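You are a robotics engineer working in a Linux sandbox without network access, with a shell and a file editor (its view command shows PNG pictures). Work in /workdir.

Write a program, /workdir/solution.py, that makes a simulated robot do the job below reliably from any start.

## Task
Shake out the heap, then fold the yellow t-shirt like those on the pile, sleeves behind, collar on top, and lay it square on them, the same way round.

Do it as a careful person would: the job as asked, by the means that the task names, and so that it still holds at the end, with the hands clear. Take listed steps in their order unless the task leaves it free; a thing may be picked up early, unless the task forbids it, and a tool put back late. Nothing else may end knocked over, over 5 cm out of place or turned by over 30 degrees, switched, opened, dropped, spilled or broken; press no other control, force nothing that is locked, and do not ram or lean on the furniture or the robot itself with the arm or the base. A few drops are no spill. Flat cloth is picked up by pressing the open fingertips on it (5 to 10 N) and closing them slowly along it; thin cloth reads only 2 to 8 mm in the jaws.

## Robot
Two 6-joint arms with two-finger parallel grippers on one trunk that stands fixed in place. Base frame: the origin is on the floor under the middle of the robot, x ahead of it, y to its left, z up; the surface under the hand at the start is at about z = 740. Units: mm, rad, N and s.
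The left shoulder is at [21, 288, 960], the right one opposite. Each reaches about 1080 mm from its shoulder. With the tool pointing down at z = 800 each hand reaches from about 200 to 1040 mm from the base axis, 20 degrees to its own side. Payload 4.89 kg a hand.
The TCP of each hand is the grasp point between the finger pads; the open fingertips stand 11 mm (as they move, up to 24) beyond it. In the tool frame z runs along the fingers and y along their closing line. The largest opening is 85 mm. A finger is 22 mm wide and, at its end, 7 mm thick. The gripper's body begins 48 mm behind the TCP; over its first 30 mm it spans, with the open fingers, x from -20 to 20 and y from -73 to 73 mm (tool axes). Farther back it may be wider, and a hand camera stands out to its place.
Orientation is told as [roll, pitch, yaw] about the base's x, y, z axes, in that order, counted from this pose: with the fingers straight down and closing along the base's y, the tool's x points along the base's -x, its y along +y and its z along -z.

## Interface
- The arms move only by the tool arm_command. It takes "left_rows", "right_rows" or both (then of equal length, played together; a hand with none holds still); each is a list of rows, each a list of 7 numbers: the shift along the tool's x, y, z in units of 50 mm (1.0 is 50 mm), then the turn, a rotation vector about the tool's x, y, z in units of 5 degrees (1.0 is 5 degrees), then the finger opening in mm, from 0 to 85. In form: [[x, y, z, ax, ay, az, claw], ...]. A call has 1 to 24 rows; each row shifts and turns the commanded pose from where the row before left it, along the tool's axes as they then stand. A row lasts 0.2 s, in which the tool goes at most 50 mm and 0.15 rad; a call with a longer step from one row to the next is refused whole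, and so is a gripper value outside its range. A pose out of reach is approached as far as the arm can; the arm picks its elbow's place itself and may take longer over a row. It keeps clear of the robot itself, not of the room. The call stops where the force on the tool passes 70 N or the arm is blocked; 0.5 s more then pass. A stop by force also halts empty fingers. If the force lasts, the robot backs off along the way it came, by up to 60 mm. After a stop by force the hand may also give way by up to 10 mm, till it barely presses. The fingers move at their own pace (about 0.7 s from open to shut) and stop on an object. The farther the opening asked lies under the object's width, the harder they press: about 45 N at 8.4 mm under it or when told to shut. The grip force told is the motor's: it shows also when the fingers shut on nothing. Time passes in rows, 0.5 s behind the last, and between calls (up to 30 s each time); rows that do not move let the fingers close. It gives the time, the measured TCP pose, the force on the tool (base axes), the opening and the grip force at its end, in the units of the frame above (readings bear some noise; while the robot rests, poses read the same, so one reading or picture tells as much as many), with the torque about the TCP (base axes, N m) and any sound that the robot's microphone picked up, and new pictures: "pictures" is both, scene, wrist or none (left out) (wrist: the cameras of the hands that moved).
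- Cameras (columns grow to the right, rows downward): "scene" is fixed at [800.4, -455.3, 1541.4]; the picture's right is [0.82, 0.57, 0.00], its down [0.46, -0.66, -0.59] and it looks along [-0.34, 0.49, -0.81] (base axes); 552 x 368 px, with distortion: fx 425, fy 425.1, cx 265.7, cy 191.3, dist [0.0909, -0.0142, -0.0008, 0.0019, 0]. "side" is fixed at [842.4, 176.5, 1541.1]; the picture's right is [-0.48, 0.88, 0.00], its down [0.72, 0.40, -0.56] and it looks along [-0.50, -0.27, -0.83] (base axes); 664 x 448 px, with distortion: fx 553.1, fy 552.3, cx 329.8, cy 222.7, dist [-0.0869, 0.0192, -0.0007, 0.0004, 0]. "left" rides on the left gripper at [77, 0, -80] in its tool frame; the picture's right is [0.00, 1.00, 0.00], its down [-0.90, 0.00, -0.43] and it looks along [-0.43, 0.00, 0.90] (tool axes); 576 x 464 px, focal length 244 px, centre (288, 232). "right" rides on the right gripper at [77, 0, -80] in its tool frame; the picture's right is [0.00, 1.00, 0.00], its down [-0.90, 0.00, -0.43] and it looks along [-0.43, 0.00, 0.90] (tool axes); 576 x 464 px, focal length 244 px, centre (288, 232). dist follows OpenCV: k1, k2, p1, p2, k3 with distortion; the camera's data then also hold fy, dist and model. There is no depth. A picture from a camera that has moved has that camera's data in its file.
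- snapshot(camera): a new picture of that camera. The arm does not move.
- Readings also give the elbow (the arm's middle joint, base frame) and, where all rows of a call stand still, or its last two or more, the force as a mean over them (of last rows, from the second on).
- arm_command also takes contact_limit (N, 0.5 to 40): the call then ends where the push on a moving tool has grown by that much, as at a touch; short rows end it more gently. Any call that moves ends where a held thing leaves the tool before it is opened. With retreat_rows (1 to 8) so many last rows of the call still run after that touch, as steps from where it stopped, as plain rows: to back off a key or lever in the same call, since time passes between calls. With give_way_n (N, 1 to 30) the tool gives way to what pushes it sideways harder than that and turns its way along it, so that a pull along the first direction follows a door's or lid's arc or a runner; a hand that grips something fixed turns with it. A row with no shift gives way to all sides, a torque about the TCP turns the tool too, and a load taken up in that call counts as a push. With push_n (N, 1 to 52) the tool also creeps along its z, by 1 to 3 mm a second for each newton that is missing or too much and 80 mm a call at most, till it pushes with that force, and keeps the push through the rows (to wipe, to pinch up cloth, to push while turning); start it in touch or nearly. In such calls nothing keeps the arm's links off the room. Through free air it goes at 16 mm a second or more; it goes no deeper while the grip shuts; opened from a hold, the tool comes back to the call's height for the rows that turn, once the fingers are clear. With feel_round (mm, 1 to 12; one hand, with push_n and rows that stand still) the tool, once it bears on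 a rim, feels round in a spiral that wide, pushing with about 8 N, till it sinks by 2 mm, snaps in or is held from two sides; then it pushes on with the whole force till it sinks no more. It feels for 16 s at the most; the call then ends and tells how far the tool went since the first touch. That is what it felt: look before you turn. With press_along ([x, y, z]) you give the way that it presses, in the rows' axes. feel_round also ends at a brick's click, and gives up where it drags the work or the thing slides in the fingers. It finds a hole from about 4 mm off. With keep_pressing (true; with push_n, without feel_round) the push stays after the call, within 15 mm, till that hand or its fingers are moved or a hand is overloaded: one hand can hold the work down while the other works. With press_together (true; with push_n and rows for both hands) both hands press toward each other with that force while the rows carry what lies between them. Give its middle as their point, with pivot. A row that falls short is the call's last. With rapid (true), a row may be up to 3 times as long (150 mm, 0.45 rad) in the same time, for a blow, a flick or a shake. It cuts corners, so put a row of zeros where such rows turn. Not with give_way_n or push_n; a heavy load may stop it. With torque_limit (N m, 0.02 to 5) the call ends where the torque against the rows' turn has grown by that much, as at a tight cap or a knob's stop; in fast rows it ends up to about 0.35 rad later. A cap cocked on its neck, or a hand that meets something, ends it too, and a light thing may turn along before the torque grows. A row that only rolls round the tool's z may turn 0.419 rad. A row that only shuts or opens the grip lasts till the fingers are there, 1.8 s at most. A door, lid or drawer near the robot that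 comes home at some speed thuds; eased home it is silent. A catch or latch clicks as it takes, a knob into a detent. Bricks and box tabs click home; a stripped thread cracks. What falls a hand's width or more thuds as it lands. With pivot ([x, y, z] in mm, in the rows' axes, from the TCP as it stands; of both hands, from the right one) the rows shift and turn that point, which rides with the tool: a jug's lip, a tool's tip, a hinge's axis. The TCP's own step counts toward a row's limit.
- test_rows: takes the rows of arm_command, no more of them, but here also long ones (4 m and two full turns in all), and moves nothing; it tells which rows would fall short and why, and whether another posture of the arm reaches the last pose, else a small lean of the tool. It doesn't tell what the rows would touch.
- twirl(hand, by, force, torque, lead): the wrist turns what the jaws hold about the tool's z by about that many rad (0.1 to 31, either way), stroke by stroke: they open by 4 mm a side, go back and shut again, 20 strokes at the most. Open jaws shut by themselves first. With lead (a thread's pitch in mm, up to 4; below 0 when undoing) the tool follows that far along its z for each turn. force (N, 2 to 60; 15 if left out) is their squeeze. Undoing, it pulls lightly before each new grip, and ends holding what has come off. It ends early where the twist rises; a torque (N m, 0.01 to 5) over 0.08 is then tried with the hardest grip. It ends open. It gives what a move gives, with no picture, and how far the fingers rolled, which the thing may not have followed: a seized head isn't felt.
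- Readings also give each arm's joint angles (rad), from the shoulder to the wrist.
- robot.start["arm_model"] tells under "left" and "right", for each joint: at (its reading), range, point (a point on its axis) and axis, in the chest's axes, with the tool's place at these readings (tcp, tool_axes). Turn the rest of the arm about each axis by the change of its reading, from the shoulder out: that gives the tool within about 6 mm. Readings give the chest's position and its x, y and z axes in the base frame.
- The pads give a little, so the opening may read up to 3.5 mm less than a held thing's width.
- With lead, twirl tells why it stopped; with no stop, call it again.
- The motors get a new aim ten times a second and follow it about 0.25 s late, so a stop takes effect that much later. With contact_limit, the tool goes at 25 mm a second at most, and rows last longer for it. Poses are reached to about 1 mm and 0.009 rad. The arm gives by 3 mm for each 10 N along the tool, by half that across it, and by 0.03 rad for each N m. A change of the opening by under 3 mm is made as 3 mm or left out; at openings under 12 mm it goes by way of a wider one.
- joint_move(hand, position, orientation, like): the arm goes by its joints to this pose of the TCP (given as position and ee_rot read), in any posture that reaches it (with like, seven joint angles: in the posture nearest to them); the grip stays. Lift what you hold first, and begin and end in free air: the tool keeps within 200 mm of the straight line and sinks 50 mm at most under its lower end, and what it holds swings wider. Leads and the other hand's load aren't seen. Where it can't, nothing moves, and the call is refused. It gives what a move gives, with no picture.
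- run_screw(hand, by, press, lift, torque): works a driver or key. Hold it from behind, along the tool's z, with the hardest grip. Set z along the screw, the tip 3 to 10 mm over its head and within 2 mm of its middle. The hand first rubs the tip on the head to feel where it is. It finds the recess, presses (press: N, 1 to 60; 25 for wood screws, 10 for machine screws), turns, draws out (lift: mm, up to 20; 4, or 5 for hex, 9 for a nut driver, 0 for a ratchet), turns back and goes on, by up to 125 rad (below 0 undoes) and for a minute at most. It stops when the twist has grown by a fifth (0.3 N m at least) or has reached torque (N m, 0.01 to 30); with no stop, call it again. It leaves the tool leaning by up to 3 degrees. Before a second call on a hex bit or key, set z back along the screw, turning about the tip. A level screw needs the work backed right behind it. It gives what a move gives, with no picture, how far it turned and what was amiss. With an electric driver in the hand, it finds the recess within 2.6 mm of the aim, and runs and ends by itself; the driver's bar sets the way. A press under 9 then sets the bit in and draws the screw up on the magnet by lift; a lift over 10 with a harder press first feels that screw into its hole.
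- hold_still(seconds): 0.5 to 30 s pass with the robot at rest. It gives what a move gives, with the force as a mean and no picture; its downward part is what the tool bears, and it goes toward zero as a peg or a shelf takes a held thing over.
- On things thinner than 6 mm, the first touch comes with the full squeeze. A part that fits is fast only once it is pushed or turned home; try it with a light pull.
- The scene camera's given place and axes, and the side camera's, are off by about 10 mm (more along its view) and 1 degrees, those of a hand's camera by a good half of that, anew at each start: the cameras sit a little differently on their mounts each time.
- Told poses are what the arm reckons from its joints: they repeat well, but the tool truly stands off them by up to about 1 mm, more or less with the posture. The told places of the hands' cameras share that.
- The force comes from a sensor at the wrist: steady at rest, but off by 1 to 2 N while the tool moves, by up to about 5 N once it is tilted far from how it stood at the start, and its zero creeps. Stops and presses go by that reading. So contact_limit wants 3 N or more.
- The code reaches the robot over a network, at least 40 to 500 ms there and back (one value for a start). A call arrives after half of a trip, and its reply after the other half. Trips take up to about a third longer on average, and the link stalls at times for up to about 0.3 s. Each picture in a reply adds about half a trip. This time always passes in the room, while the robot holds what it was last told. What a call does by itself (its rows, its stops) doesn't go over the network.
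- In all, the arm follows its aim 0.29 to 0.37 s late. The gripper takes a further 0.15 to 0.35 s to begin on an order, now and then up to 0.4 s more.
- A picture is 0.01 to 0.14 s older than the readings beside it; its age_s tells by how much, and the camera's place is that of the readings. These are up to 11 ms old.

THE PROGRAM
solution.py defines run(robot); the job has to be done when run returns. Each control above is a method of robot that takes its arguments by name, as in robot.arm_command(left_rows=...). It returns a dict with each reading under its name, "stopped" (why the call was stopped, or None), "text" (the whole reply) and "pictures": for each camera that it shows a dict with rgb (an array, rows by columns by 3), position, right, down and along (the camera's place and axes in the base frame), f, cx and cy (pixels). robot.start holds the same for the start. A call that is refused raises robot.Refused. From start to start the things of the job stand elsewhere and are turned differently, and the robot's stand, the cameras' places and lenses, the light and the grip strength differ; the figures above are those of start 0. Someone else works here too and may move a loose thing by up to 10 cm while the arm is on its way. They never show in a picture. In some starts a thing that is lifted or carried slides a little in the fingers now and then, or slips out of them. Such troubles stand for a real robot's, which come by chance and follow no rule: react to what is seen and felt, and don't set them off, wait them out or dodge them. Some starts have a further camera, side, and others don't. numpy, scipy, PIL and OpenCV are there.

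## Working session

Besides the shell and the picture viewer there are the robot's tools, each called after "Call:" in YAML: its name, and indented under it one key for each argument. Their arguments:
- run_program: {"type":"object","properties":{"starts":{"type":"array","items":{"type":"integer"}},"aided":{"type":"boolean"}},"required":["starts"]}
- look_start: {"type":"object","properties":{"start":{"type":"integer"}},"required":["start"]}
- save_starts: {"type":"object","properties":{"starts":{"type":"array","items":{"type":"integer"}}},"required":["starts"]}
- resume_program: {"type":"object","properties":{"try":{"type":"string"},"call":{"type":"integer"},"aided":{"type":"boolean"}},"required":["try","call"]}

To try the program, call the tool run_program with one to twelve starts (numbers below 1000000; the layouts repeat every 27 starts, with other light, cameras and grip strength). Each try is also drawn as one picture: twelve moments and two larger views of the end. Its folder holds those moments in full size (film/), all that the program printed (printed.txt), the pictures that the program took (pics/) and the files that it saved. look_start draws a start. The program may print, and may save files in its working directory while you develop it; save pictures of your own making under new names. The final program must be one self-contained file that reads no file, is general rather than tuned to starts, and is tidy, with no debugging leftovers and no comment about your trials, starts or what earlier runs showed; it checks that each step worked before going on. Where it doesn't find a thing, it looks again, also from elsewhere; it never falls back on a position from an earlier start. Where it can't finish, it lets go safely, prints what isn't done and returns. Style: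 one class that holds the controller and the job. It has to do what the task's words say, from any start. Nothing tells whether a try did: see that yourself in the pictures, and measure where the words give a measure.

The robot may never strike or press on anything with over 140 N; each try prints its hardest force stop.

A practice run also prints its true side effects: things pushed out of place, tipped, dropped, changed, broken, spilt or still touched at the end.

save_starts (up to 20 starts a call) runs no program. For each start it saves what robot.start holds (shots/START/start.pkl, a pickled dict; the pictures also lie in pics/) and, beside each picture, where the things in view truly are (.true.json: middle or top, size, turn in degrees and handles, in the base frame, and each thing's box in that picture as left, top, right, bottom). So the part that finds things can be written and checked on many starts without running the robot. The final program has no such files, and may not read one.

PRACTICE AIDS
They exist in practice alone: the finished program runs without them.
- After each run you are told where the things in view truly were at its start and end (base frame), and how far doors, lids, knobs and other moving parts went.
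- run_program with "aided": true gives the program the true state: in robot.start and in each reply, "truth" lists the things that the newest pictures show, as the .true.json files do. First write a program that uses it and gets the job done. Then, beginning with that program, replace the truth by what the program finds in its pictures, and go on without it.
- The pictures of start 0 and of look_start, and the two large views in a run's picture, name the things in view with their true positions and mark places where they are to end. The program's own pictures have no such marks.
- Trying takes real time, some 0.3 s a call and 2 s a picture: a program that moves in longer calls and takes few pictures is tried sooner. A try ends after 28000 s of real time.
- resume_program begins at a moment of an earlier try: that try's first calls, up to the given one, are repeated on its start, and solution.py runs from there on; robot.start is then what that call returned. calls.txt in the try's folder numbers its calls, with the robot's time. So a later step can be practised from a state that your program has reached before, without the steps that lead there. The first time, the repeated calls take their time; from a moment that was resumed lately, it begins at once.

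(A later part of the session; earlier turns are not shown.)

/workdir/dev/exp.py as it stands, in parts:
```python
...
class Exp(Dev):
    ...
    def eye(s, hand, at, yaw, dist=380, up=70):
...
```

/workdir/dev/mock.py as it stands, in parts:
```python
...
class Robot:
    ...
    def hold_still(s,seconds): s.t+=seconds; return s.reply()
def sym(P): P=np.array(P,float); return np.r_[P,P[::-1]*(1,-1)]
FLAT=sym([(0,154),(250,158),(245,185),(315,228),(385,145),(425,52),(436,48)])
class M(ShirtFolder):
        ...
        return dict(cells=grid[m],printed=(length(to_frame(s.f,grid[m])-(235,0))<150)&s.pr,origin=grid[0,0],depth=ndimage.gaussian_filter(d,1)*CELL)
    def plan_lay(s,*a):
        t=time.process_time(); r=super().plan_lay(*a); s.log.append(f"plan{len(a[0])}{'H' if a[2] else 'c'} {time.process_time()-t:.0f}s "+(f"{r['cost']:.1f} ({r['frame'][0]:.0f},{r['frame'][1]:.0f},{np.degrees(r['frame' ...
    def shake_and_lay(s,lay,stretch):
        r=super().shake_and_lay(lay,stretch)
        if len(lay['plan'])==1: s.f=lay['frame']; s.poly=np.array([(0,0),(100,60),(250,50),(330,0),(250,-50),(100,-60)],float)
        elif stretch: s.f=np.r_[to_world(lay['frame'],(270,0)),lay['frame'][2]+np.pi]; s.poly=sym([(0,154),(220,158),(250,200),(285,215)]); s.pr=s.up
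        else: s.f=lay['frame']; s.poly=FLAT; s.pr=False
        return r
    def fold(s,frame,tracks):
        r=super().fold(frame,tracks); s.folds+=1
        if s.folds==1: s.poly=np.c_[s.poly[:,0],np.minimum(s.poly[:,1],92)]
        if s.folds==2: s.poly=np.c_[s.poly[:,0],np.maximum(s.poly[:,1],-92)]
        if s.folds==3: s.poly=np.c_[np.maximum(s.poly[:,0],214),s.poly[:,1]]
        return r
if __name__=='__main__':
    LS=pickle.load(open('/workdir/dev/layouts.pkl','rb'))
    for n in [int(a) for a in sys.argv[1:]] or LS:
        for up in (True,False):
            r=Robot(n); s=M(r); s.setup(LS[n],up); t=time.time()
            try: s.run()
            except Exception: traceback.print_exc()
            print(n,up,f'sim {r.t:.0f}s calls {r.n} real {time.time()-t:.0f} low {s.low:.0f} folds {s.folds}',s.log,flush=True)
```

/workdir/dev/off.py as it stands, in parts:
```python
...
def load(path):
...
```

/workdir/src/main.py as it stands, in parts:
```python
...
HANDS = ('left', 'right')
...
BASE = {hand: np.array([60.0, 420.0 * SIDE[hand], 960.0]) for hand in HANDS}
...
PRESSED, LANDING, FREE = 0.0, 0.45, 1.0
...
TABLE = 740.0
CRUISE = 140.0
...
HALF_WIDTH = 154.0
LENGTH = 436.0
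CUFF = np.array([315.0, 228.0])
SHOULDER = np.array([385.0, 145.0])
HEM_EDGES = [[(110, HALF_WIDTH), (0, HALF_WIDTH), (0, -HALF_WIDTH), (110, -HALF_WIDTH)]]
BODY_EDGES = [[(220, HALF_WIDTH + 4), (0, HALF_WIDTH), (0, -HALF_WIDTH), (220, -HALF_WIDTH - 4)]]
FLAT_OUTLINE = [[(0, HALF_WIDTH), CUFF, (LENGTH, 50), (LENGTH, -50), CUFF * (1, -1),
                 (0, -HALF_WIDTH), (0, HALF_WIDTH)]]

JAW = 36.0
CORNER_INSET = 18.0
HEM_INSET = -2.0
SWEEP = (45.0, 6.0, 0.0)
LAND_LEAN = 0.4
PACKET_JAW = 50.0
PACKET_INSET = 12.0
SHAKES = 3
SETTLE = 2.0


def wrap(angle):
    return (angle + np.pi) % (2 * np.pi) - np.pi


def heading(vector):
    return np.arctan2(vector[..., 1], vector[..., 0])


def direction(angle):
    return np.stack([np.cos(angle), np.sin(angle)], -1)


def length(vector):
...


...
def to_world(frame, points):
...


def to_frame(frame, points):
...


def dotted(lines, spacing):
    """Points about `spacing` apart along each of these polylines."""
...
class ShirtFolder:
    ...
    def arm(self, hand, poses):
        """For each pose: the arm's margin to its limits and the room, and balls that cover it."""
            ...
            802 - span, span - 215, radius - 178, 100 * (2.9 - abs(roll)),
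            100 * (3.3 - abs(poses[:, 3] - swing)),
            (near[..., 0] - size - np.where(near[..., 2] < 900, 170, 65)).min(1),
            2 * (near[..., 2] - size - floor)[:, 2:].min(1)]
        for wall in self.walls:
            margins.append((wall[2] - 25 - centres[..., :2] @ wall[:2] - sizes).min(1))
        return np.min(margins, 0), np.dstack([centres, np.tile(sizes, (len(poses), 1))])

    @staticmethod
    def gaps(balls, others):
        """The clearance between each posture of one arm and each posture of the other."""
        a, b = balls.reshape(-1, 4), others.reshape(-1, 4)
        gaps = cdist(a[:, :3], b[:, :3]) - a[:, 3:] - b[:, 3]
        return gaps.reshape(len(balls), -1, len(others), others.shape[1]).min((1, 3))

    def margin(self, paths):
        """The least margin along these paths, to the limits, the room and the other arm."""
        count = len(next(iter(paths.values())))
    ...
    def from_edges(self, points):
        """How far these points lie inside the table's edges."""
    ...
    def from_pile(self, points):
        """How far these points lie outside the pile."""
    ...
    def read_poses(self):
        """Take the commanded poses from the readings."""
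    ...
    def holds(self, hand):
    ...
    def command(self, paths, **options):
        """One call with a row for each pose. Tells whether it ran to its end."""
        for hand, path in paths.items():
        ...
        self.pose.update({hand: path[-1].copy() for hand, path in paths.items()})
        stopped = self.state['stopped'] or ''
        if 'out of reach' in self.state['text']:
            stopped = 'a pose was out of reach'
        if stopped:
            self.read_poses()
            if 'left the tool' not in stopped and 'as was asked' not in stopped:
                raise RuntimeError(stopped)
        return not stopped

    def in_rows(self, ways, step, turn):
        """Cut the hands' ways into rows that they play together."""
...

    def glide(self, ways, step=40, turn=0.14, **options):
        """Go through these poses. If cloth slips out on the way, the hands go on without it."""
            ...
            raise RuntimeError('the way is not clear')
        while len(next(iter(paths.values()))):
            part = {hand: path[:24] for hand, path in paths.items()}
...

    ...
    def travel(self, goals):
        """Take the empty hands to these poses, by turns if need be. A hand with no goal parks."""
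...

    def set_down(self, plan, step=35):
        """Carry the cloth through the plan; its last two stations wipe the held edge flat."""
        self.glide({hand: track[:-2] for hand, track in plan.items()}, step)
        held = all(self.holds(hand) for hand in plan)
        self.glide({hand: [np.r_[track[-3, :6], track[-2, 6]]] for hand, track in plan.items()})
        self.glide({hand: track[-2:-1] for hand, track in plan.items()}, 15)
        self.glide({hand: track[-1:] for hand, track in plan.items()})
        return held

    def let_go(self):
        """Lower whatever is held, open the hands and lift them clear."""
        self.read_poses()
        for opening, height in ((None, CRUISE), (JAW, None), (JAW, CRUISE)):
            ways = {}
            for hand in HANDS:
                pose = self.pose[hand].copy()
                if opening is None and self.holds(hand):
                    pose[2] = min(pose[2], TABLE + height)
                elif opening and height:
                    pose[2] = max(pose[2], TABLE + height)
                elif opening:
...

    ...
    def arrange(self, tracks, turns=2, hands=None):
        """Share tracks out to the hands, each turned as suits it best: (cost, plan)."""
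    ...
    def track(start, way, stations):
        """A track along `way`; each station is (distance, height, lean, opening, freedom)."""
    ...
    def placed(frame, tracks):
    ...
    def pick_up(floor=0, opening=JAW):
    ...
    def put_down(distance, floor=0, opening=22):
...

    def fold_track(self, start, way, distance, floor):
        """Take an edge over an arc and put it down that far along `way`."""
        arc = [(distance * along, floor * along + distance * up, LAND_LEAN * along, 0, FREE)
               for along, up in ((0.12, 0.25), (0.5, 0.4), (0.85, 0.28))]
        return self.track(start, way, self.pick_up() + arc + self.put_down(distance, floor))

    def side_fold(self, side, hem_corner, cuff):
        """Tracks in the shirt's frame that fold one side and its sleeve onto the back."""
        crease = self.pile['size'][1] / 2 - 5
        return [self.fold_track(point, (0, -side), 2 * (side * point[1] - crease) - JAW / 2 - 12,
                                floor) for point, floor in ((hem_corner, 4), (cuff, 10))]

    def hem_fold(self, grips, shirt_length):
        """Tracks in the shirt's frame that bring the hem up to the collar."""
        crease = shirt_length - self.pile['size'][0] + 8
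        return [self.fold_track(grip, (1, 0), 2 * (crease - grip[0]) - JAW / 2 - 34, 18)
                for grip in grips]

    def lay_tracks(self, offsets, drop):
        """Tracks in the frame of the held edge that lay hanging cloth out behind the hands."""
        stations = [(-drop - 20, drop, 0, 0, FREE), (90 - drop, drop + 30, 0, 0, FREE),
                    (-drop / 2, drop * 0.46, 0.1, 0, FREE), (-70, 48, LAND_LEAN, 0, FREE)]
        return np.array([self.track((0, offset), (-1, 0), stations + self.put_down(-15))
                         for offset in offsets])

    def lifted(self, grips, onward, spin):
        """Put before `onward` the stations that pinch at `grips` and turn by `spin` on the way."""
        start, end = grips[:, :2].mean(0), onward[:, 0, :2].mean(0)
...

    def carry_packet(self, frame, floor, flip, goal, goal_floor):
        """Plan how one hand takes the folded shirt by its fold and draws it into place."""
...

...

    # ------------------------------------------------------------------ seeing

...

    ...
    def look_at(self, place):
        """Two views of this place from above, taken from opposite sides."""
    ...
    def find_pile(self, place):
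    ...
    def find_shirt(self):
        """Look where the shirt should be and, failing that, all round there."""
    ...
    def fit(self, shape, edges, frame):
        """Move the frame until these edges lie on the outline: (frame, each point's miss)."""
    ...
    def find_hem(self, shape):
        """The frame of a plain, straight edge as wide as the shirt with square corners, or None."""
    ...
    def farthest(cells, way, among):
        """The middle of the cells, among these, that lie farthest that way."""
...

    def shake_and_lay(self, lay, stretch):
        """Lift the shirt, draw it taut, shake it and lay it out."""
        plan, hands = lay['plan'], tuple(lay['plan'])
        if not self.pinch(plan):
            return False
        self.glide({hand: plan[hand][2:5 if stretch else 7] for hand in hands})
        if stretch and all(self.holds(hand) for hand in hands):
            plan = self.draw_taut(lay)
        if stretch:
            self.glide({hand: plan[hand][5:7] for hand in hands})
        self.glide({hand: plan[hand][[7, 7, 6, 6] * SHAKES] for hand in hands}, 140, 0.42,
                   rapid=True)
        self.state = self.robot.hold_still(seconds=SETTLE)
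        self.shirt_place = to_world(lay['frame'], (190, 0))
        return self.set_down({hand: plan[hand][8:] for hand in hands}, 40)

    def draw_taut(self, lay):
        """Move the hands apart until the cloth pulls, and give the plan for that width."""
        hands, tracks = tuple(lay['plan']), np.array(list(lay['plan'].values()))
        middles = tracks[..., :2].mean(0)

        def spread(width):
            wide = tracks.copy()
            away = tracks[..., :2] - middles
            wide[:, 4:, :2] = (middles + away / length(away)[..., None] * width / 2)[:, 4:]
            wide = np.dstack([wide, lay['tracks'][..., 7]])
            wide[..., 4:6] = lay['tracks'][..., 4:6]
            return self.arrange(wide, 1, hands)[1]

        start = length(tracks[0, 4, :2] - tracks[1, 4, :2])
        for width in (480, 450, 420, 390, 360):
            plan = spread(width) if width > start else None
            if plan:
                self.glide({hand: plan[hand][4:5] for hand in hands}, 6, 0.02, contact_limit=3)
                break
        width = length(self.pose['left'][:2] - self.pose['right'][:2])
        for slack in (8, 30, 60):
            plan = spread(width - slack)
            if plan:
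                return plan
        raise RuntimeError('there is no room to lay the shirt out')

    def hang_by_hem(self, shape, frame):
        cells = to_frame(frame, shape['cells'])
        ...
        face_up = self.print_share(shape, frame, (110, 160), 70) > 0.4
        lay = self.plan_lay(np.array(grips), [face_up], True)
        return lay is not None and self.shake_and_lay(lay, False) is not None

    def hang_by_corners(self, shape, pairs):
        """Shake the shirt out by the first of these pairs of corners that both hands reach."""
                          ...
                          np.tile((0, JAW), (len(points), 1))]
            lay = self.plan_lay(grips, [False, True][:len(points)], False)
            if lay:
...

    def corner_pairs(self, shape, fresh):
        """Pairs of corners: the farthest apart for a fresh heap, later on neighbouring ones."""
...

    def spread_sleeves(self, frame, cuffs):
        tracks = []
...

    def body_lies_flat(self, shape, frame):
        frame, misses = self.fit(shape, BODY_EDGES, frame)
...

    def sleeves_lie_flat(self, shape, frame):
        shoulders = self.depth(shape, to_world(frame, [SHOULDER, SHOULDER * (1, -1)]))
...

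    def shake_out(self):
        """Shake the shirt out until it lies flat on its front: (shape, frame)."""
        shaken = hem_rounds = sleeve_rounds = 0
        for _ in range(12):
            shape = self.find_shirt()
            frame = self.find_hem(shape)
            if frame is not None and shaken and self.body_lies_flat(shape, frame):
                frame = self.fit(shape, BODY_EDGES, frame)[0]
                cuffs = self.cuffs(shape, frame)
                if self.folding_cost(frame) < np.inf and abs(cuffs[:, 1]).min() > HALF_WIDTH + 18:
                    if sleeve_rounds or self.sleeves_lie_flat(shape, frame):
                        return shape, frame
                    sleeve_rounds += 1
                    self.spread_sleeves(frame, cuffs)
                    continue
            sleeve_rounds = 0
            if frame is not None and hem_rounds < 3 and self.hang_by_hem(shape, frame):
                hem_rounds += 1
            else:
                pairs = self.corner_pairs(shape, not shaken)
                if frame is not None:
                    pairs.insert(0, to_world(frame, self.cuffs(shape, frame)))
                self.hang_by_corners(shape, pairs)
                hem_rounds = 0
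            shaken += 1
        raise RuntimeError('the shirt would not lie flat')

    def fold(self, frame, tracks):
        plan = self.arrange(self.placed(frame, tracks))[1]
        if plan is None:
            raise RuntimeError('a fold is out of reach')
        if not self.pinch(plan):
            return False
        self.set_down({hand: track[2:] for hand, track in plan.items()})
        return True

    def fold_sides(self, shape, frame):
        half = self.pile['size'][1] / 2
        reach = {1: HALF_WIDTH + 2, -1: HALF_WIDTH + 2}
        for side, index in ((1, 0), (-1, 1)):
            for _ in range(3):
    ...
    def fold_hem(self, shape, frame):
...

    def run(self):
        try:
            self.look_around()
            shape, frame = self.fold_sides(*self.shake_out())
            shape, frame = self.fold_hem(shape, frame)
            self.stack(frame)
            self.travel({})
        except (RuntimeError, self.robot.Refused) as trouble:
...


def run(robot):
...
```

View /workdir/tmp/v.jpg

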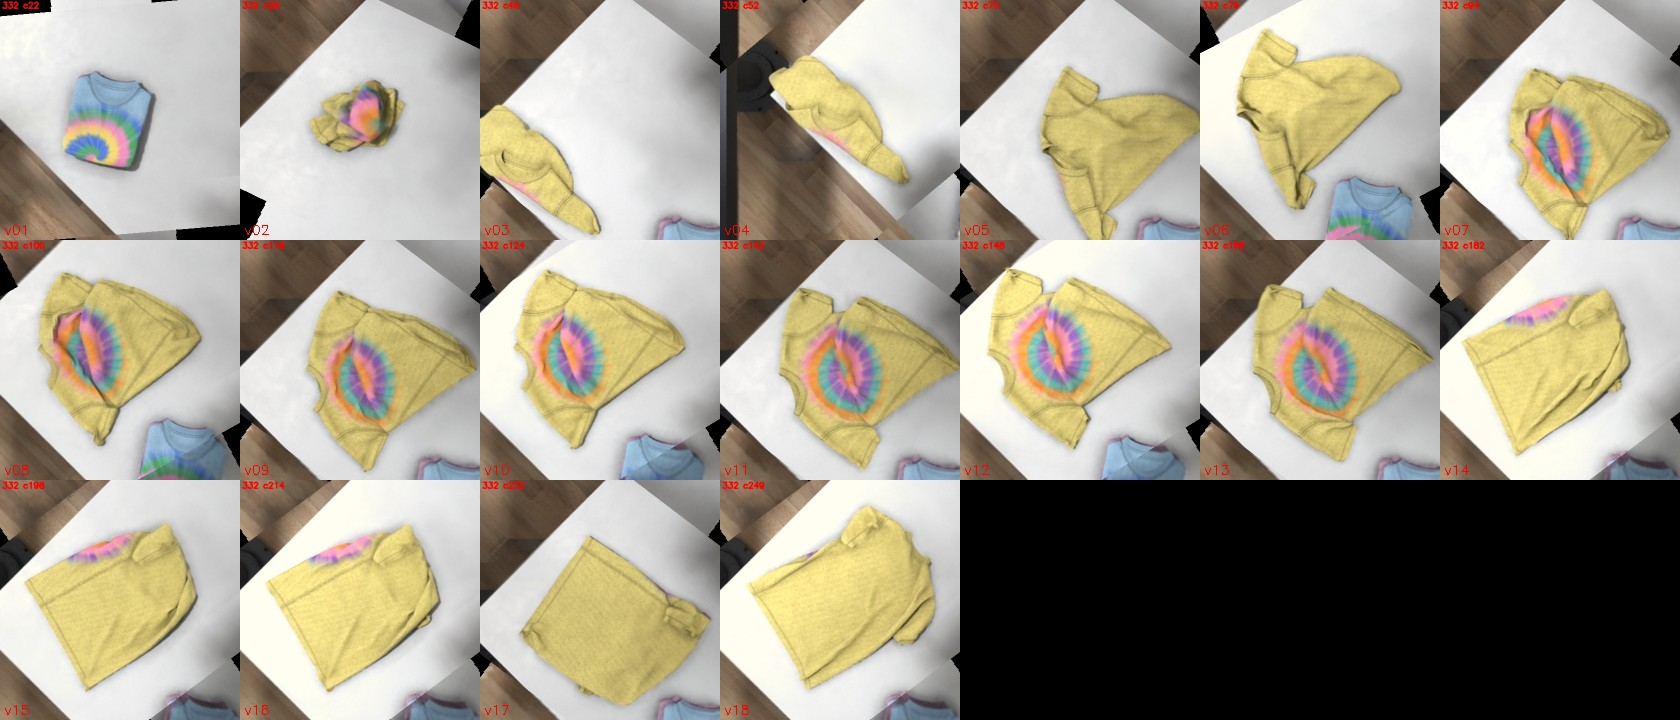

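```bash
cd /workdir; cp src/main.py src/main_v1.py; python3 - <<'E'
import re
s=open('src/main.py').read()
def between(a,b,new):
    global s
    i=s.index(a); j=s.index(b,i); s=s[:i]+new+s[j:]
between('CUFF = np.array','HEM_EDGES =','CUFF = np.array([320.0, 210.0])\n')
between('JAW = 36.0','def wrap','''JAW = 36.0
CORNER_INSET = 18.0
HEM_INSET = -2.0
CUFF_INSET = 8.0
SHOULDER_INSET = 10.0
SHOULDER_HOLD = 74.0
SHOULDER_LANDING = 10.0
CUFF_SPAN = 400.0
ARC = ((0.2, 0.26), (0.55, 0.3), (0.85, 0.13))
SWEEP = (45.0, 6.0, 0.0)
LAND_LEAN = 0.4
SLIDE_COST = 5.0
SLIDE_PUSH = 4.0
SCOOP_JAW = 46.0
SCOOP_LEAN = 0.8
SCOOP_DEPTH = 50.0
SCOOP_HOLD = 38.0
CLIMB = ((222, 62), (162, 88), (78, 78), (33, 48), (0, 16))
SHAKES = 3
SETTLE = 2.0


''')
between("        stopped = self.state['stopped'] or ''","    def in_rows",'''        stopped = self.state['stopped'] or ''
        if not stopped and 'out of reach' not in self.state['text']:
            return True
        self.read_poses()
        if stopped and 'left the tool' not in stopped and 'as was asked' not in stopped:
            raise RuntimeError(stopped)
        return False

''')
between("        while len(next(iter(paths.values()))):","    @staticmethod\n    def swing",'''        setbacks = 0
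        while len(next(iter(paths.values()))):
            part = {hand: path[:24] for hand, path in paths.items()}
            if self.command(part, **options):
                paths = {hand: path[24:] for hand, path in paths.items()}
                continue
            if 'contact_limit' in options:
                return
            off = sum(length(part[hand][:, :3] - self.pose[hand][:3]) for hand in part)
            rest = {hand: path[off.argmin():] for hand, path in paths.items()}
            setbacks += 1
            if all(length(path[-1, :3] - self.pose[hand][:3]) < 3 * setbacks
                   for hand, path in paths.items()):
                return
            if setbacks > 6:
                raise RuntimeError('a pose was out of reach')
            if setbacks > 1:
                for hand, path in rest.items():
                    aside = self.pose[hand].copy()
                    aside[:4] += self.random.uniform((-15, -15, 0, -0.2), (15, 15, 20, 0.2))
                    rest[hand] = np.vstack([aside, path])
            paths = self.in_rows(rest, step, turn)

''')
between("    def set_down(self","    def let_go",'''    def set_down(self, plan, step=35):
        """Carry the cloth through the plan; its last two stations wipe the held edge flat."""
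        self.glide({hand: track[:-2] for hand, track in plan.items()}, step)
        held = all(self.holds(hand) for hand in plan)
        self.glide({hand: [np.r_[track[-3, :6], track[-2, 6]]] for hand, track in plan.items()})
        self.glide({hand: track[-2:-1] for hand, track in plan.items()}, 15)
        self.glide({hand: track[-1:] for hand, track in plan.items()})
        return held

    def slide(self, plan):
        """Press the fingertips on the cloth and take it along over the table."""
        self.travel({hand: track[0] for hand, track in plan.items()})
        self.glide({hand: track[1:2] for hand, track in plan.items()})
        paths = self.in_rows({hand: track[[1, 1, 1, 1, 2, 3, 4]] for hand, track in plan.items()},
                             30, 0.14)
        self.command({hand: path[:24] for hand, path in paths.items()}, push_n=SLIDE_PUSH)
        self.read_poses()
        self.glide({hand: [self.pose[hand] + np.eye(7)[2] * CRUISE] for hand in plan})

''')
between("    def fold_track(self","    def lay_tracks",'''    def fold_track(self, start, way, distance, floor):
        """Take an edge over a low arc and put it down that far along `way`."""
        arc = [(distance * along, 8 + floor * along + distance * up, LAND_LEAN * along, 0, FREE)
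               for along, up in ARC]
        return self.track(start, way, self.pick_up() + arc + self.put_down(distance, floor))

    def side_fold(self, side, corner=None, cuff=None):
        """Tracks in the shirt's frame that fold one side and its sleeve onto the back."""
        corner = (18, side * HALF_WIDTH) if corner is None else corner
        cuff = CUFF * (1, side) if cuff is None else cuff
        crease = self.pile['size'][1] / 2
        return np.array([
            self.fold_track(point, (0, -side), 2 * (side * point[1] - crease) - JAW / 2 - 12, floor)
            for point, floor in ((corner, 4), (cuff, 10))])

    def top_fold(self, shoulders=(LENGTH - 22,) * 2, hems=(0, 0)):
        """Tracks in the shirt's frame that bring the shoulders over onto the hem."""
        return np.array([
            self.fold_track((shoulder - SHOULDER_INSET, side * SHOULDER_HOLD), (-1, 0),
                            shoulder - SHOULDER_INSET - hem - SHOULDER_LANDING, 8)
            for side, shoulder, hem in zip((1, -1), shoulders, hems)])

    def packet_frame(self, frame):
        """Where the top fold will leave the folded shirt."""
        return np.r_[to_world(frame, (self.pile['size'][0] - 22, 0)), frame[2] + np.pi]

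''')
between("    def carry_packet(self","    # ------------------------------------------------------------------ seeing",'''    def pile_hand(self):
        return min(HANDS, key=lambda hand: length(self.pile['frame'][:2] - BASE[hand][:2]))

    @staticmethod
    def gripping(frames, heights, leans, openings, skew=0.0, roll=1):
        """Poses of a slanting hand that has the fold of a shirt in these frames in its jaws."""
        pointing = frames[:, 2] + skew
        return np.c_[to_world(frames, (SCOOP_HOLD, 0)), TABLE + heights, pointing + roll * np.pi / 2,
                     leans[:, None] * direction(pointing), openings]

    def scoop(self, frame, floor=0):
        """Frames, heights and openings that work a finger in under the fold and grip it."""
        slant = (SCOOP_JAW / 2 + 7) * np.sin(SCOOP_LEAN) - 2
        depths = np.array([-8, -8, SCOOP_DEPTH, SCOOP_DEPTH]) - SCOOP_HOLD
        frames = np.c_[to_world(frame, np.c_[depths, np.zeros(4)]), np.full(4, frame[2])]
        return frames, floor + np.array([CRUISE, slant, slant, 13]), [SCOOP_JAW] * 3 + [0]

    def slanted(self, hand, frames, heights, openings, skew, roll):
        """The poses for these, each as near to the usual slant as is in reach: (cost, poses)."""
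        leans, count = SCOOP_LEAN + np.array([0, 0.15, -0.15, 0.3, -0.3, -0.45, -0.6]), len(frames)
        poses = np.array([self.gripping(frames, heights, np.full(count, lean), openings, skew, roll)
                          for lean in leans])
        outward = heading(poses[0, 0, :2] - BASE[hand][:2])
        poses[..., 3] += outward + wrap(poses[0, 0, 3] - outward) - poses[0, 0, 3]
        margins = self.arm(hand, poses.reshape(-1, 7))[0].reshape(len(leans), count)
        costs = ((leans[:, None] - SCOOP_LEAN) / 0.45) ** 2 + np.maximum(0, 0.3 - margins / 50)
        costs[margins < -6] = costs[1:, 1:4] = np.inf
        return costs.min(0).sum(), poses[costs.argmin(0), np.arange(count)]

    def ways_behind_pile(self, hand, frame, goal):
        """Ways to slide the folded shirt from one frame to another, likely ones first."""
        size = self.pile['size']
        half = np.array([size[0] / 2, 0])
        first, last = [np.r_[to_world(end, half), end[2]] for end in (frame, goal)]
        knots = np.linspace(first, last, 4) + np.zeros((4000, 1, 1))
        spins = wrap(last[2] - first[2]) + 2 * np.pi * self.random.integers(-1, 2, len(knots))
        knots[..., 2] = first[2] + np.outer(spins, np.linspace(0, 1, 4))
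        knots[:, 1:3] += (self.random.normal(size=(len(knots), 2, 3)) * (170, 170, 0.9)
                          * self.random.uniform(0.1, 1, (len(knots), 1, 1)))
        knots = knots[abs(spins) < 4.5]
        shares = np.array([np.interp(np.linspace(0, 3, 16)[1:], range(4), row) for row in np.eye(4)])
        ways = np.einsum('nkd,ks->nsd', knots, shares)
        ways[..., :2] = to_world(ways, -half)
        outline = dotted([np.array([(0, 1), (2, 1), (2, -1), (0, -1), (0, 1)]) * size / 2], 100)
        points = to_world(ways[:, :, None], outline)
        room = np.minimum(self.from_edges(points) + 15, self.from_pile(points) - 10).min((1, 2))
        wrists = length(to_world(ways, (SCOOP_HOLD - 190, 0)) - BASE[hand][:2])
        costs = length(np.diff(points, axis=1)).mean(2).sum(1) / 200
        costs += (np.maximum(0, np.maximum(wrists - 860, 220 - wrists)) / 100).sum(1)
        costs += np.maximum(0, 1 - room / 25)
        order = [index for index in np.argsort(costs)[:1500] if room[index] > 0][:25]
        return zip(costs[order], ways[order])

    def plan_stacking(self, frame):
        """One hand scoops up the fold, slides it behind the pile and draws it up onto that."""
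        hand, pile, top = self.pile_hand(), self.pile['frame'], self.pile['top'] - TABLE
        along, above = np.array(CLIMB + ((0, 20), (-50, 20), (-55, 120)), float).T
        climb = np.c_[to_world(pile, np.c_[along, 0 * along]), np.full(len(along), pile[2])]
        start, dips, jaws = self.scoop(frame)
        best = (np.inf, None)
        for behind in (38, 22):
            goal = np.r_[to_world(pile, (self.pile['size'][0] + behind, 0)), pile[2]]
            for effort, way in self.ways_behind_pile(hand, frame, goal):
                frames = np.vstack([start, way, climb + (0, 0, way[-1, 2] - pile[2])])
                apart = self.from_pile(to_world(way, (SCOOP_HOLD, 0)))
                heights = np.r_[dips, np.interp(apart, (70, 170), (top + 14, 13)), top + above]
                openings = np.r_[jaws, np.zeros(len(way) + len(CLIMB)), 30, 30, 30]
                for skew, roll in itertools.product((0, 0.4, -0.4, 0.75, -0.75), (1, -1)):
                    cost = effort + 4 * skew ** 2 + (38 - behind) / 16
                    if cost < best[0]:
                        extra, poses = self.slanted(hand, frames, heights, openings, skew, roll)
                        if cost + extra < best[0]:
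                            best = (cost + extra, poses)
        return best

    def side_cost(self, frame, side):
        return self.arrange(self.placed(frame, self.side_fold(side)))[0]

    def top_cost(self, frame):
        """How awkward the top fold is in this frame, and the scooping up after it."""
        scoop = self.scoop(self.packet_frame(frame))
        cost = min(self.slanted(self.pile_hand(), *scoop, 0, roll)[0] for roll in (1, -1))
        return cost + self.arrange(self.placed(frame, self.top_fold()))[0] if cost < np.inf else cost

    def folding_cost(self, frame):
        """How awkward it is to fold a shirt that lies flat in this frame."""
        first, second = sorted(self.side_cost(frame, side) for side in (1, -1))
        if first == np.inf:
            return first
        return first + min(second, 2 * SLIDE_COST) + min(self.top_cost(frame), 2 * SLIDE_COST)

    @staticmethod
    def strain(frames, tracks, orders=(HANDS, HANDS[::-1])):
        """A rough measure, for each frame, of how far from easy reach these tracks lie."""
        points = to_world(frames[:, None, None], tracks[..., :2])
        return np.min([sum((((length(points[:, k] - BASE[hand][:2]) - 620) / 260) ** 4).mean(1)
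                           for k, hand in enumerate(order)) for order in orders], 0)

    def room_for(self, frames, outline):
        points = to_world(frames[:, None], dotted([outline + outline[:1]], 90))
        return np.minimum(self.from_edges(points), self.from_pile(points) - 30).min(1)

    def plan_slide(self, frame, folded_side):
        """Plan how to slide the shirt to where its next fold is easier: (goal, plan), or None."""
        half = self.pile['size'][1] / 2
        if folded_side:
            outline = [(0, half), (LENGTH, half), CUFF * (1, -1), (0, -HALF_WIDTH)]
            outline, presses = list(np.array(outline) * (1, folded_side)), folded_side * (half - 22)
            tracks = self.side_fold(-folded_side)
        else:
            outline, presses = [(0, half), (LENGTH, half), (LENGTH, -half), (0, -half)], 0
            tracks = self.top_fold()

        def cost_at(goal):
            if not folded_side:
                return self.top_cost(goal)
            cost = self.side_cost(goal, -folded_side)
            return cost + min(self.top_cost(goal), 2 * SLIDE_COST) if cost < np.inf else cost

        best = (cost_at(frame) - SLIDE_COST, None)
        presses = np.array([(28, presses), (LENGTH - 45, presses)])
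        shifts = np.arange(-270, 271, 30)
        moves = np.stack(np.meshgrid(shifts, shifts, np.radians(range(-70, 71, 10))), -1)
        middle = np.r_[to_world(frame, (LENGTH / 2, 0)), frame[2]]
        ways = middle + moves.reshape(-1, 1, 3) * np.linspace(0, 1, 4)[:, None]
        ways[..., :2] = to_world(ways, (-LENGTH / 2, 0))
        steps = to_frame(frame, to_world(ways[:, -1:], presses)) - presses
        sizes = length(steps).max(1) / 80
        room = np.minimum(self.room_for(ways[:, -1], outline), self.room_for(ways[:, 2], outline))
        usable = (room > 5) & ((folded_side * steps[..., 1]).min(1) > -15)
        ranks = sizes + self.strain(ways[:, -1], tracks[:, [1, 5]]) + 1000 * ~usable
        for index in np.argsort(ranks)[:min(150, usable.sum())]:
            way = ways[index, [0, 0, 1, 2, 3]]
            cost = sizes[index] + (cost_at(way[-1]) if sizes[index] < best[0] else np.inf)
            if cost < best[0]:
                extra, plan = self.arrange([
                    np.c_[to_world(way, press), TABLE + np.array([CRUISE, 12, 12, 12, 12]), way[:, 2],
                          np.tile((0, 0, 12, 0.6), (5, 1))] for press in presses], 4)
                if cost + extra / 2 < best[0]:
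                    best = (cost + extra / 2, (way[-1], plan))
        return best[1]

    def plan_lay(self, grips, flips, by_hem, to_fold):
        """Choose hands for the grips and a place to lay the shirt out that suits the next step."""
        span = length(grips[0, :2] - grips[-1, :2]) if by_hem else CUFF_SPAN
        offsets = np.array([0.5, -0.5] if len(grips) == 2 else [0]) * span
        drop = LENGTH + 25 if by_hem else 410
        lays = [self.lay_tracks(offsets * (-1 if flip else 1), drop) for flip in flips]
        outline = FLAT_OUTLINE if by_hem else [(0, 215), (340, 170), (340, -170), (0, -215)]
        hem = np.array([self.track((0 if by_hem else 265, side * 140), (1, 0), self.pick_up())
                        for side in (1, -1)])
        frames = np.stack(np.meshgrid(np.arange(210, 1100, 25), np.arange(-700, 800, 25),
                                      np.arange(36) * np.pi / 18), -1).reshape(-1, 3)
        frames = frames[self.from_edges(frames[:, :2]) > 15]
        frames = frames[self.room_for(frames, list(lays[0][:, 1, :2])) > 10]
        room = self.room_for(frames, outline)
        frames, cramped = frames[room > 10], np.maximum(0, 1 - room[room > 10] / 50) * 3
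        if to_fold:
            strains = np.sort([self.strain(frames, self.side_fold(side)[:, [1, 5]])
                               for side in (1, -1)], 0)
            later = strains[0] + np.minimum(strains[1], SLIDE_COST) + np.minimum(
                self.strain(frames, self.top_fold()[:, [1, 5]]), SLIDE_COST)
        else:
            strains = np.sort([self.strain(frames, hem, [order])
                               for order in (HANDS, HANDS[::-1])], 0)
            later = strains[0] + np.minimum(strains[1], SLIDE_COST)

        def next_cost(frame):
            if to_fold:
                return self.folding_cost(frame)
            one, other = sorted(self.arrange(self.placed(frame, hem), 2, order)[0]
                                for order in (HANDS, HANDS[::-1]))
            return 2 * one + min(2 * other, 2 * SLIDE_COST)

        best = (np.inf, None)
        for hands in itertools.permutations(HANDS, len(grips)):
            effort, pinch = self.arrange([self.track(grip[:2], direction(grip[2]), self.pick_up())
                                          for grip in grips], 2 if by_hem else 8, hands)
            if pinch is None:
                continue
            held = grips.copy()
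            held[:, 2] = [track[0, 3] - np.pi / 2 for track in pinch.values()]
            ranks = np.array([cramped + later + self.strain(frames, lay[:, [0, 4]], [hands]) / 2
                              for lay in lays])
            ranks += self.random.uniform(0, 1.5, ranks.shape)
            found = 0
            for flat in np.argsort(ranks, axis=None)[:300]:
                which, index = np.unravel_index(flat, ranks.shape)
                onward = self.placed(frames[index], lays[which])
                line = heading(onward[0, 0, :2] - onward[-1, 0, :2])
                tracks = self.lifted(held, onward, wrap(line - heading(held[0, :2] - held[-1, :2])))
                cost, plan = self.arrange(tracks, 2, hands)
                found += plan is not None
                cost = cost / 2 + cramped[index]
                if cost < best[0]:
                    cost += next_cost(frames[index])
                if cost < best[0]:
                    best = (cost, dict(plan=plan, tracks=tracks, frame=frames[index], cost=cost))
                if found > 40 and best[1]:
                    break
        return best[1]

''')
s=s.replace('''FLAT_OUTLINE = [[(0, HALF_WIDTH), CUFF, (LENGTH, 50), (LENGTH, -50), CUFF * (1, -1),
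                 (0, -HALF_WIDTH), (0, HALF_WIDTH)]]''','''FLAT_OUTLINE = [(0, HALF_WIDTH), CUFF, (LENGTH, 50), (LENGTH, -50), CUFF * (1, -1), (0, -HALF_WIDTH)]''')
between("    def shake_and_lay(self","    def hang_by_hem",'''    def shake_and_lay(self, lay, stretch):
        """Lift the shirt, draw it taut, shake it and lay it out."""
        plan, hands = lay['plan'], tuple(lay['plan'])
        if not self.pinch(plan):
            return False
        self.glide({hand: plan[hand][2:5 if stretch else 7] for hand in hands})
        if stretch and all(self.holds(hand) for hand in hands):
            plan = self.draw_taut(lay)
        if stretch:
            self.glide({hand: plan[hand][5:7] for hand in hands})
        self.glide({hand: plan[hand][[7, 7, 6, 6] * SHAKES] for hand in hands}, 140, 0.42,
                   rapid=True)
        self.state = self.robot.hold_still(seconds=SETTLE)
        self.shirt_place = to_world(lay['frame'], (190, 0))
        return self.set_down({hand: plan[hand][8:] for hand in hands}, 40)

    def draw_taut(self, lay):
        """Move the hands apart until the cloth pulls, and give the plan for that width."""
        hands, tracks = tuple(lay['plan']), np.array(list(lay['plan'].values()))
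        middles = tracks[..., :2].mean(0)

        def spread(width):
            wide = tracks.copy()
            away = tracks[..., :2] - middles
            wide[:, 4:, :2] = (middles + away / length(away)[..., None] * width / 2)[:, 4:]
            wide = np.dstack([wide, lay['tracks'][..., 7]])
            wide[..., 4:6] = lay['tracks'][..., 4:6]
            return self.arrange(wide, 1, hands)[1]

        start = length(tracks[0, 4, :2] - tracks[1, 4, :2])
        for width in CUFF_SPAN - np.array([0, 25, 50]):
            plan = spread(width) if width > start else None
            if plan:
                self.glide({hand: plan[hand][4:5] for hand in hands}, 6, 0.02, contact_limit=3)
                break
        width = length(self.pose['left'][:2] - self.pose['right'][:2])
        for slack in (8, 30, 60):
            plan = spread(width - slack)
            if plan:
                return plan
        raise RuntimeError('there is no room to lay the shirt out')

''')
s=s.replace('''        lay = self.plan_lay(np.array(grips), [face_up], True)
''','''        lay = self.plan_lay(np.array(grips), [face_up], True, True)
        if lay is None or lay['cost'] > 30:
            lay = self.plan_lay(np.array(grips), [False, True], True, False) or lay
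''').replace("[False, True][:len(points)], False)","[False, True][:len(points)], False, False)")
between("    def spread_sleeves(self","    def body_lies_flat","")
between("    def sleeves_lie_flat(self","    def run(self):",'''    def shake_out(self):
        """Shake the shirt out until it lies flat on its front: (shape, frame)."""
        shaken = hem_rounds = 0
        for _ in range(MAX_LAYS):
            shape = self.find_shirt()
            frame = self.find_hem(shape)
            if frame is not None and shaken and self.body_lies_flat(shape, frame):
                frame = self.fit(shape, BODY_EDGES, frame)[0]
                cuffs = self.cuffs(shape, frame)
                if self.folding_cost(frame) < np.inf and abs(cuffs[:, 1]).min() > HALF_WIDTH + 18:
                    return shape, frame
            if frame is not None and hem_rounds < 3 and self.hang_by_hem(shape, frame):
                hem_rounds += 1
            else:
                pairs = self.corner_pairs(shape, not shaken)
                if frame is not None:
                    pairs.insert(0, to_world(frame, self.cuffs(shape, frame)))
                self.hang_by_corners(shape, pairs)
                hem_rounds = 0
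            shaken += 1
        raise RuntimeError('the shirt would not lie flat')

    def fold(self, frame, tracks):
        plan = self.arrange(self.placed(frame, tracks))[1]
        if plan is None:
            raise RuntimeError('a fold is out of reach')
        if not self.pinch(plan):
            return False
        self.set_down({hand: track[2:] for hand, track in plan.items()})
        return True

    def follow(self, frame, folded):
        """Find the shirt near this frame, with these sides folded in: (shape, frame)."""
        self.shirt_place = to_world(frame, (LENGTH / 2, 0))
        shape = self.find_shirt()
        free = [side for side in (1, -1) if side not in folded]
        if free:
            edges = [[(0, -60 * side), (0, side * HALF_WIDTH), (200, side * (HALF_WIDTH + 3))]
                     for side in free]
        else:
            half = self.pile['size'][1] / 2
            edges = [[(380, half), (0, half), (0, -half), (380, -half)]]
        return shape, self.fit(shape, edges, frame)[0]

    def bring_in_reach(self, shape, frame, folded):
        for _ in range(2):
            move = self.plan_slide(frame, sum(folded))
            if move is None:
                break
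            self.slide(move[1])
            shape, frame = self.follow(move[0], folded)
        return shape, frame

    def fold_sides(self, shape, frame):
        folded = []
        for side in sorted((1, -1), key=lambda side: self.side_cost(frame, side)):
            for _ in range(3):
                cells = to_frame(frame, shape['cells'])
                edge = self.farthest(cells, (0, side), abs(cells[:, 0] - 18) < 10)[1]
                cuff = self.cuffs(shape, frame)[int(side < 0)] - (4, side * CUFF_INSET)
                if self.fold(frame, self.side_fold(side, (18, edge), cuff)):
                    folded.append(side)
                shape, frame = self.follow(frame, folded)
                if side in folded:
                    break
            else:
                raise RuntimeError('the side could not be pinched')
            shape, frame = self.bring_in_reach(shape, frame, folded)
        return shape, frame

    def fold_top(self, shape, frame):
        """Fold the collar end over, which leaves the front on top. Gives the fold's frame."""
        for _ in range(3):
            cells = to_frame(frame, shape['cells'])
            shoulders, hems = [
                [self.farthest(cells, (way, 0), abs(cells[:, 1] - side * SHOULDER_HOLD) < 6)[0]
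                 for side in (1, -1)] for way in (1, -1)]
            if self.fold(frame, self.top_fold(shoulders, hems)):
                return self.find_packet(self.packet_frame(frame))
            shape, frame = self.follow(frame, [1, -1])
        raise RuntimeError('the shoulders could not be pinched')

    def find_packet(self, frame):
        self.shirt_place = to_world(frame, (self.pile['size'][0] / 2, 0))
        shape, half = self.find_shirt(), self.pile['size'][1] / 2
        return self.fit(shape, [[(170, half), (0, half), (0, -half), (170, -half)]], frame)[0]

    def pile_middle(self):
        return to_world(self.pile['frame'], (self.pile['size'][0] / 2, 0))

    def stack(self, frame):
        if not self.find_pile(self.pile_middle()):
            raise RuntimeError('the pile is not to be seen')
        hand, poses = self.pile_hand(), self.plan_stacking(frame)[1]
        if poses is None:
            raise RuntimeError('the pile is out of reach')
        self.travel({hand: poses[0]})
        self.glide({hand: poses[1:2]})
        self.glide({hand: poses[2:3]}, 10)
        self.glide({hand: poses[3:4]})
        if not self.holds(hand):
            raise RuntimeError('the folded shirt could not be gripped')
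        self.glide({hand: poses[4:-3 - len(CLIMB)]}, 35)
        self.glide({hand: poses[-3 - len(CLIMB):-3]}, 35)
        self.glide({hand: poses[-3:-2]})
        self.glide({hand: poses[-2:]}, 30)
        self.look_at(self.pile_middle())

''')
s=s.replace('''            shape, frame = self.fold_sides(*self.shake_out())
            shape, frame = self.fold_hem(shape, frame)
            self.stack(frame)
''','''            self.stack(self.fold_top(*self.fold_sides(*self.shake_out())))
''').replace('SHAKES = 3\n','MAX_LAYS = 5\nSHAKES = 3\n')
open('src/main.py','w').write(s)
E
python3 - <<'E'
import pickle,glob,re,json,numpy as np
L=pickle.load(open('/workdir/dev/layouts.pkl','rb'))
for f in glob.glob('/workdir/runs/02[67]*/layout.pkl'): L[int(re.search(r'start(\d+)',f).group(1))]=pickle.load(open(f,'rb'))
for n in L:
    T={t['name'].split()[1]:t for f in glob.glob(f'/workdir/shots/{n}/pics/*.true.json') for t in json.load(open(f))['things']}
    L[n]['tips']=np.array(T['tie-dyed']['own_corners'])[2:,:2]; L[n]['pile']=dict(frame=L[n]['pile']['frame'],size=np.array([223.,186.]),top=776.)
pickle.dump(dict(sorted(L.items())),open('/workdir/dev/layouts.pkl','wb')); print(sorted(L))
E
python3 - <<'E'
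s=open('/workdir/dev/mock.py').read()
i=s.index("    def plan_lay(s,*a):"); j=s.index("if __name__")
s=s[:i]+'''    def plan_lay(s,*a):
        t=time.process_time(); r=super().plan_lay(*a); s.log.append(f"{len(a[0])}{'H' if a[2] else 'c'}{'F' if a[3] else ''} {time.process_time()-t:.0f}s "+(f"{r['cost']:.0f} ({r['frame'][0]:.0f},{r['frame'][1]:.0f},{np.degrees(r['frame'][2]):.0f})" if r else 'NONE')); s.flip=a[1]; s.grips=a[0]; return r
    def shake_and_lay(s,lay,stretch):
        r=super().shake_and_lay(lay,stretch); tr=list(lay['plan'].values())
        if len(tr)==1: s.f=lay['frame']; s.poly=np.array([(0,0),(100,60),(250,50),(330,0),(250,-50),(100,-60)],float); return r
        first_left=to_frame(lay['frame'],tr[0][-3,:2])[1]>0
        if stretch:
            isA=length(s.grips[0,:2]-s.L['tips'][0])<length(s.grips[0,:2]-s.L['tips'][1])
            s.f=np.r_[to_world(lay['frame'],(265,0)),lay['frame'][2]+np.pi]; s.poly=sym([(0,154),(220,158),(250,200),(285,215)]); s.pr=bool(first_left==isA)==s.up
        else: s.f=lay['frame']; s.poly=FLAT; s.pr=s.pr==bool(first_left)
        s.f=s.f+s.random.normal(size=3)*(8,8,0.04)
        return r
    def plan_slide(s,*a):
        t=time.process_time(); r=super().plan_slide(*a); s.goal=r and r[0]
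        if r: s.log.append(f"slide{a[1]} {time.process_time()-t:.0f}s ({r[0][0]:.0f},{r[0][1]:.0f},{np.degrees(r[0][2]):.0f})")
        return r
    def slide(s,plan): super().slide(plan); s.f=s.goal
    def plan_stacking(s,*a):
        t=time.process_time(); r=super().plan_stacking(*a); s.log.append(f"stack {time.process_time()-t:.0f}s {r[0]:.0f}"+('' if r[1] is None else f" lean {length(r[1][:,4:6]).min():.1f} skew {wrap(heading(r[1][-1,4:6])-s.pile['frame'][2]):.1f}")); return r
    def fold(s,frame,tracks):
        s.log.append(f'f{s.arrange(s.placed(frame,tracks))[0]:.0f}'); r=super().fold(frame,tracks); s.folds+=1
        if s.folds<3: s.poly=np.c_[s.poly[:,0],np.minimum(s.poly[:,1],92) if tracks[0][0,1]>0 else np.maximum(s.poly[:,1],-92)]
        if s.folds==3: s.poly=np.array([(-22,50),(0,92),(201,92),(201,-92),(0,-92),(-22,-50)],float)
        return r
'''+s[j:]
s=s.replace("(245,185),(315,228),(385,145),(425,52),(436,48)","(255,180),(330,208),(385,145),(425,52),(436,48)").replace("f'sim {r.t:.0f}s calls {r.n} real {time.time()-t:.0f} low {s.low:.0f} folds {s.folds}',s.log,","f'sim {r.t:.0f} low {s.low:.0f}',' | '.join(s.log),")
open('/workdir/dev/mock.py','w').write(s)
E
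export OMP_NUM_THREADS=1; (timeout 500 python3 dev/mock.py 26 19 0 4 > tmp/m1.txt 2>&1 &  timeout 500 python3 dev/mock.py 2 16 13 9 > tmp/m2.txt 2>&1; wait); cat tmp/m1.txt tmp/m2.txt
```

```text
[0, 1, 2, 3, 4, 5, 6, 7, 8, 9, 10, 11, 12, 13, 14, 15, 16, 17, 18, 19, 20, 21, 22, 23, 24, 25, 26]
26 True sim 203 low 14 2c 1s 1 (660,-275,100) | 2HF 7s 4 (460,-175,10) | f0 | f0 | f2 | stack 0s 3 lean 0.7 skew 0.4
26 False sim 204 low 14 2c 1s 1 (660,-275,100) | 2HF 6s 4 (460,-175,10) | f0 | f0 | f2 | stack 0s 3 lean 0.7 skew 0.4
Not done: a fold is out of reach
19 True sim 119 low 12 2c 3s 11 (810,-325,110) | 2HF 8s 20 (860,0,230) | f1 | finf
Not done: a fold is out of reach
19 False sim 117 low 10 2c 3s 11 (810,-325,110) | 2HF 8s 20 (860,0,230) | f1 | finf
Not done: the pile is out of reach
0 True sim 163 low 15 2c 2s 0 (510,-350,80) | 2HF 7s 4 (385,-175,0) | f0 | f0 | f3 | stack 1s inf
Not done: the pile is out of reach
0 False sim 163 low 15 2c 2s 0 (510,-350,80) | 2HF 7s 4 (385,-175,0) | f0 | f0 | f3 | stack 1s inf
4 True sim 216 low -3 2c 4s 12 (860,-25,220) | 2HF 4s 20 (560,-150,10) | f2 | f4 | slide0 1s (485,-195,47) | f3 | stack 0s 6 lean 0.7 skew 0.0
Not done: a fold is out of reach
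4 False sim 116 low 1 2c 4s 12 (860,-25,220) | 2HF 3s 20 (860,50,230) | f0 | finf
Not done: a fold is out of reach
2 True sim 118 low 10 2c 1s 12 (785,400,170) | 2HF 5s 25 (810,325,160) | f5 | finf
2 False sim 211 low 2 2c 1s 12 (785,400,170) | 2HF 4s 25 (385,375,0) | f0 | slide-1 0s (385,253,-1) | f1 | f4 | stack 0s 6 lean 0.8 skew -0.8
16 True sim 209 low 4 2c 3s 12 (910,-25,200) | 2HF 4s 16 (735,100,270) | f0 | slide-1 1s (684,140,270) | f0 | f6 | stack 0s 3 lean 0.8 skew 0.0
16 False sim 198 low 4 2c 3s 12 (910,-25,200) | 2HF 3s 11 (735,-275,100) | f0 | f0 | f7 | stack 0s 4 lean 0.8 skew 0.0
Not done: the pile is out of reach
13 True sim 181 low 0 2c 3s 1 (485,425,270) | 2HF 6s 10 (710,-125,100) | f0 | slide1 7s (691,-97,119) | f0 | f3 | stack 1s inf
Not done: the pile is out of reach
13 False sim 178 low 14 2c 3s 1 (485,425,270) | 2HF 6s 12 (685,-75,100) | f0 | slide1 8s (667,-56,129) | f0 | f2 | stack 1s inf
9 True sim 209 low -2 2c 1s 5 (510,500,270) | 2HF 6s 18 (760,325,170) | f1 | slide1 1s (742,306,189) | f3 | f8 | stack 1s 5 lean 0.7 skew -0.8
Not done: the way is not clear
9 False sim 153 low -13 2c 1s 5 (510,500,270) | 2HF 6s 18 (310,300,10) | f0 | f1 | slide0 3s (361,405,-21)
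```

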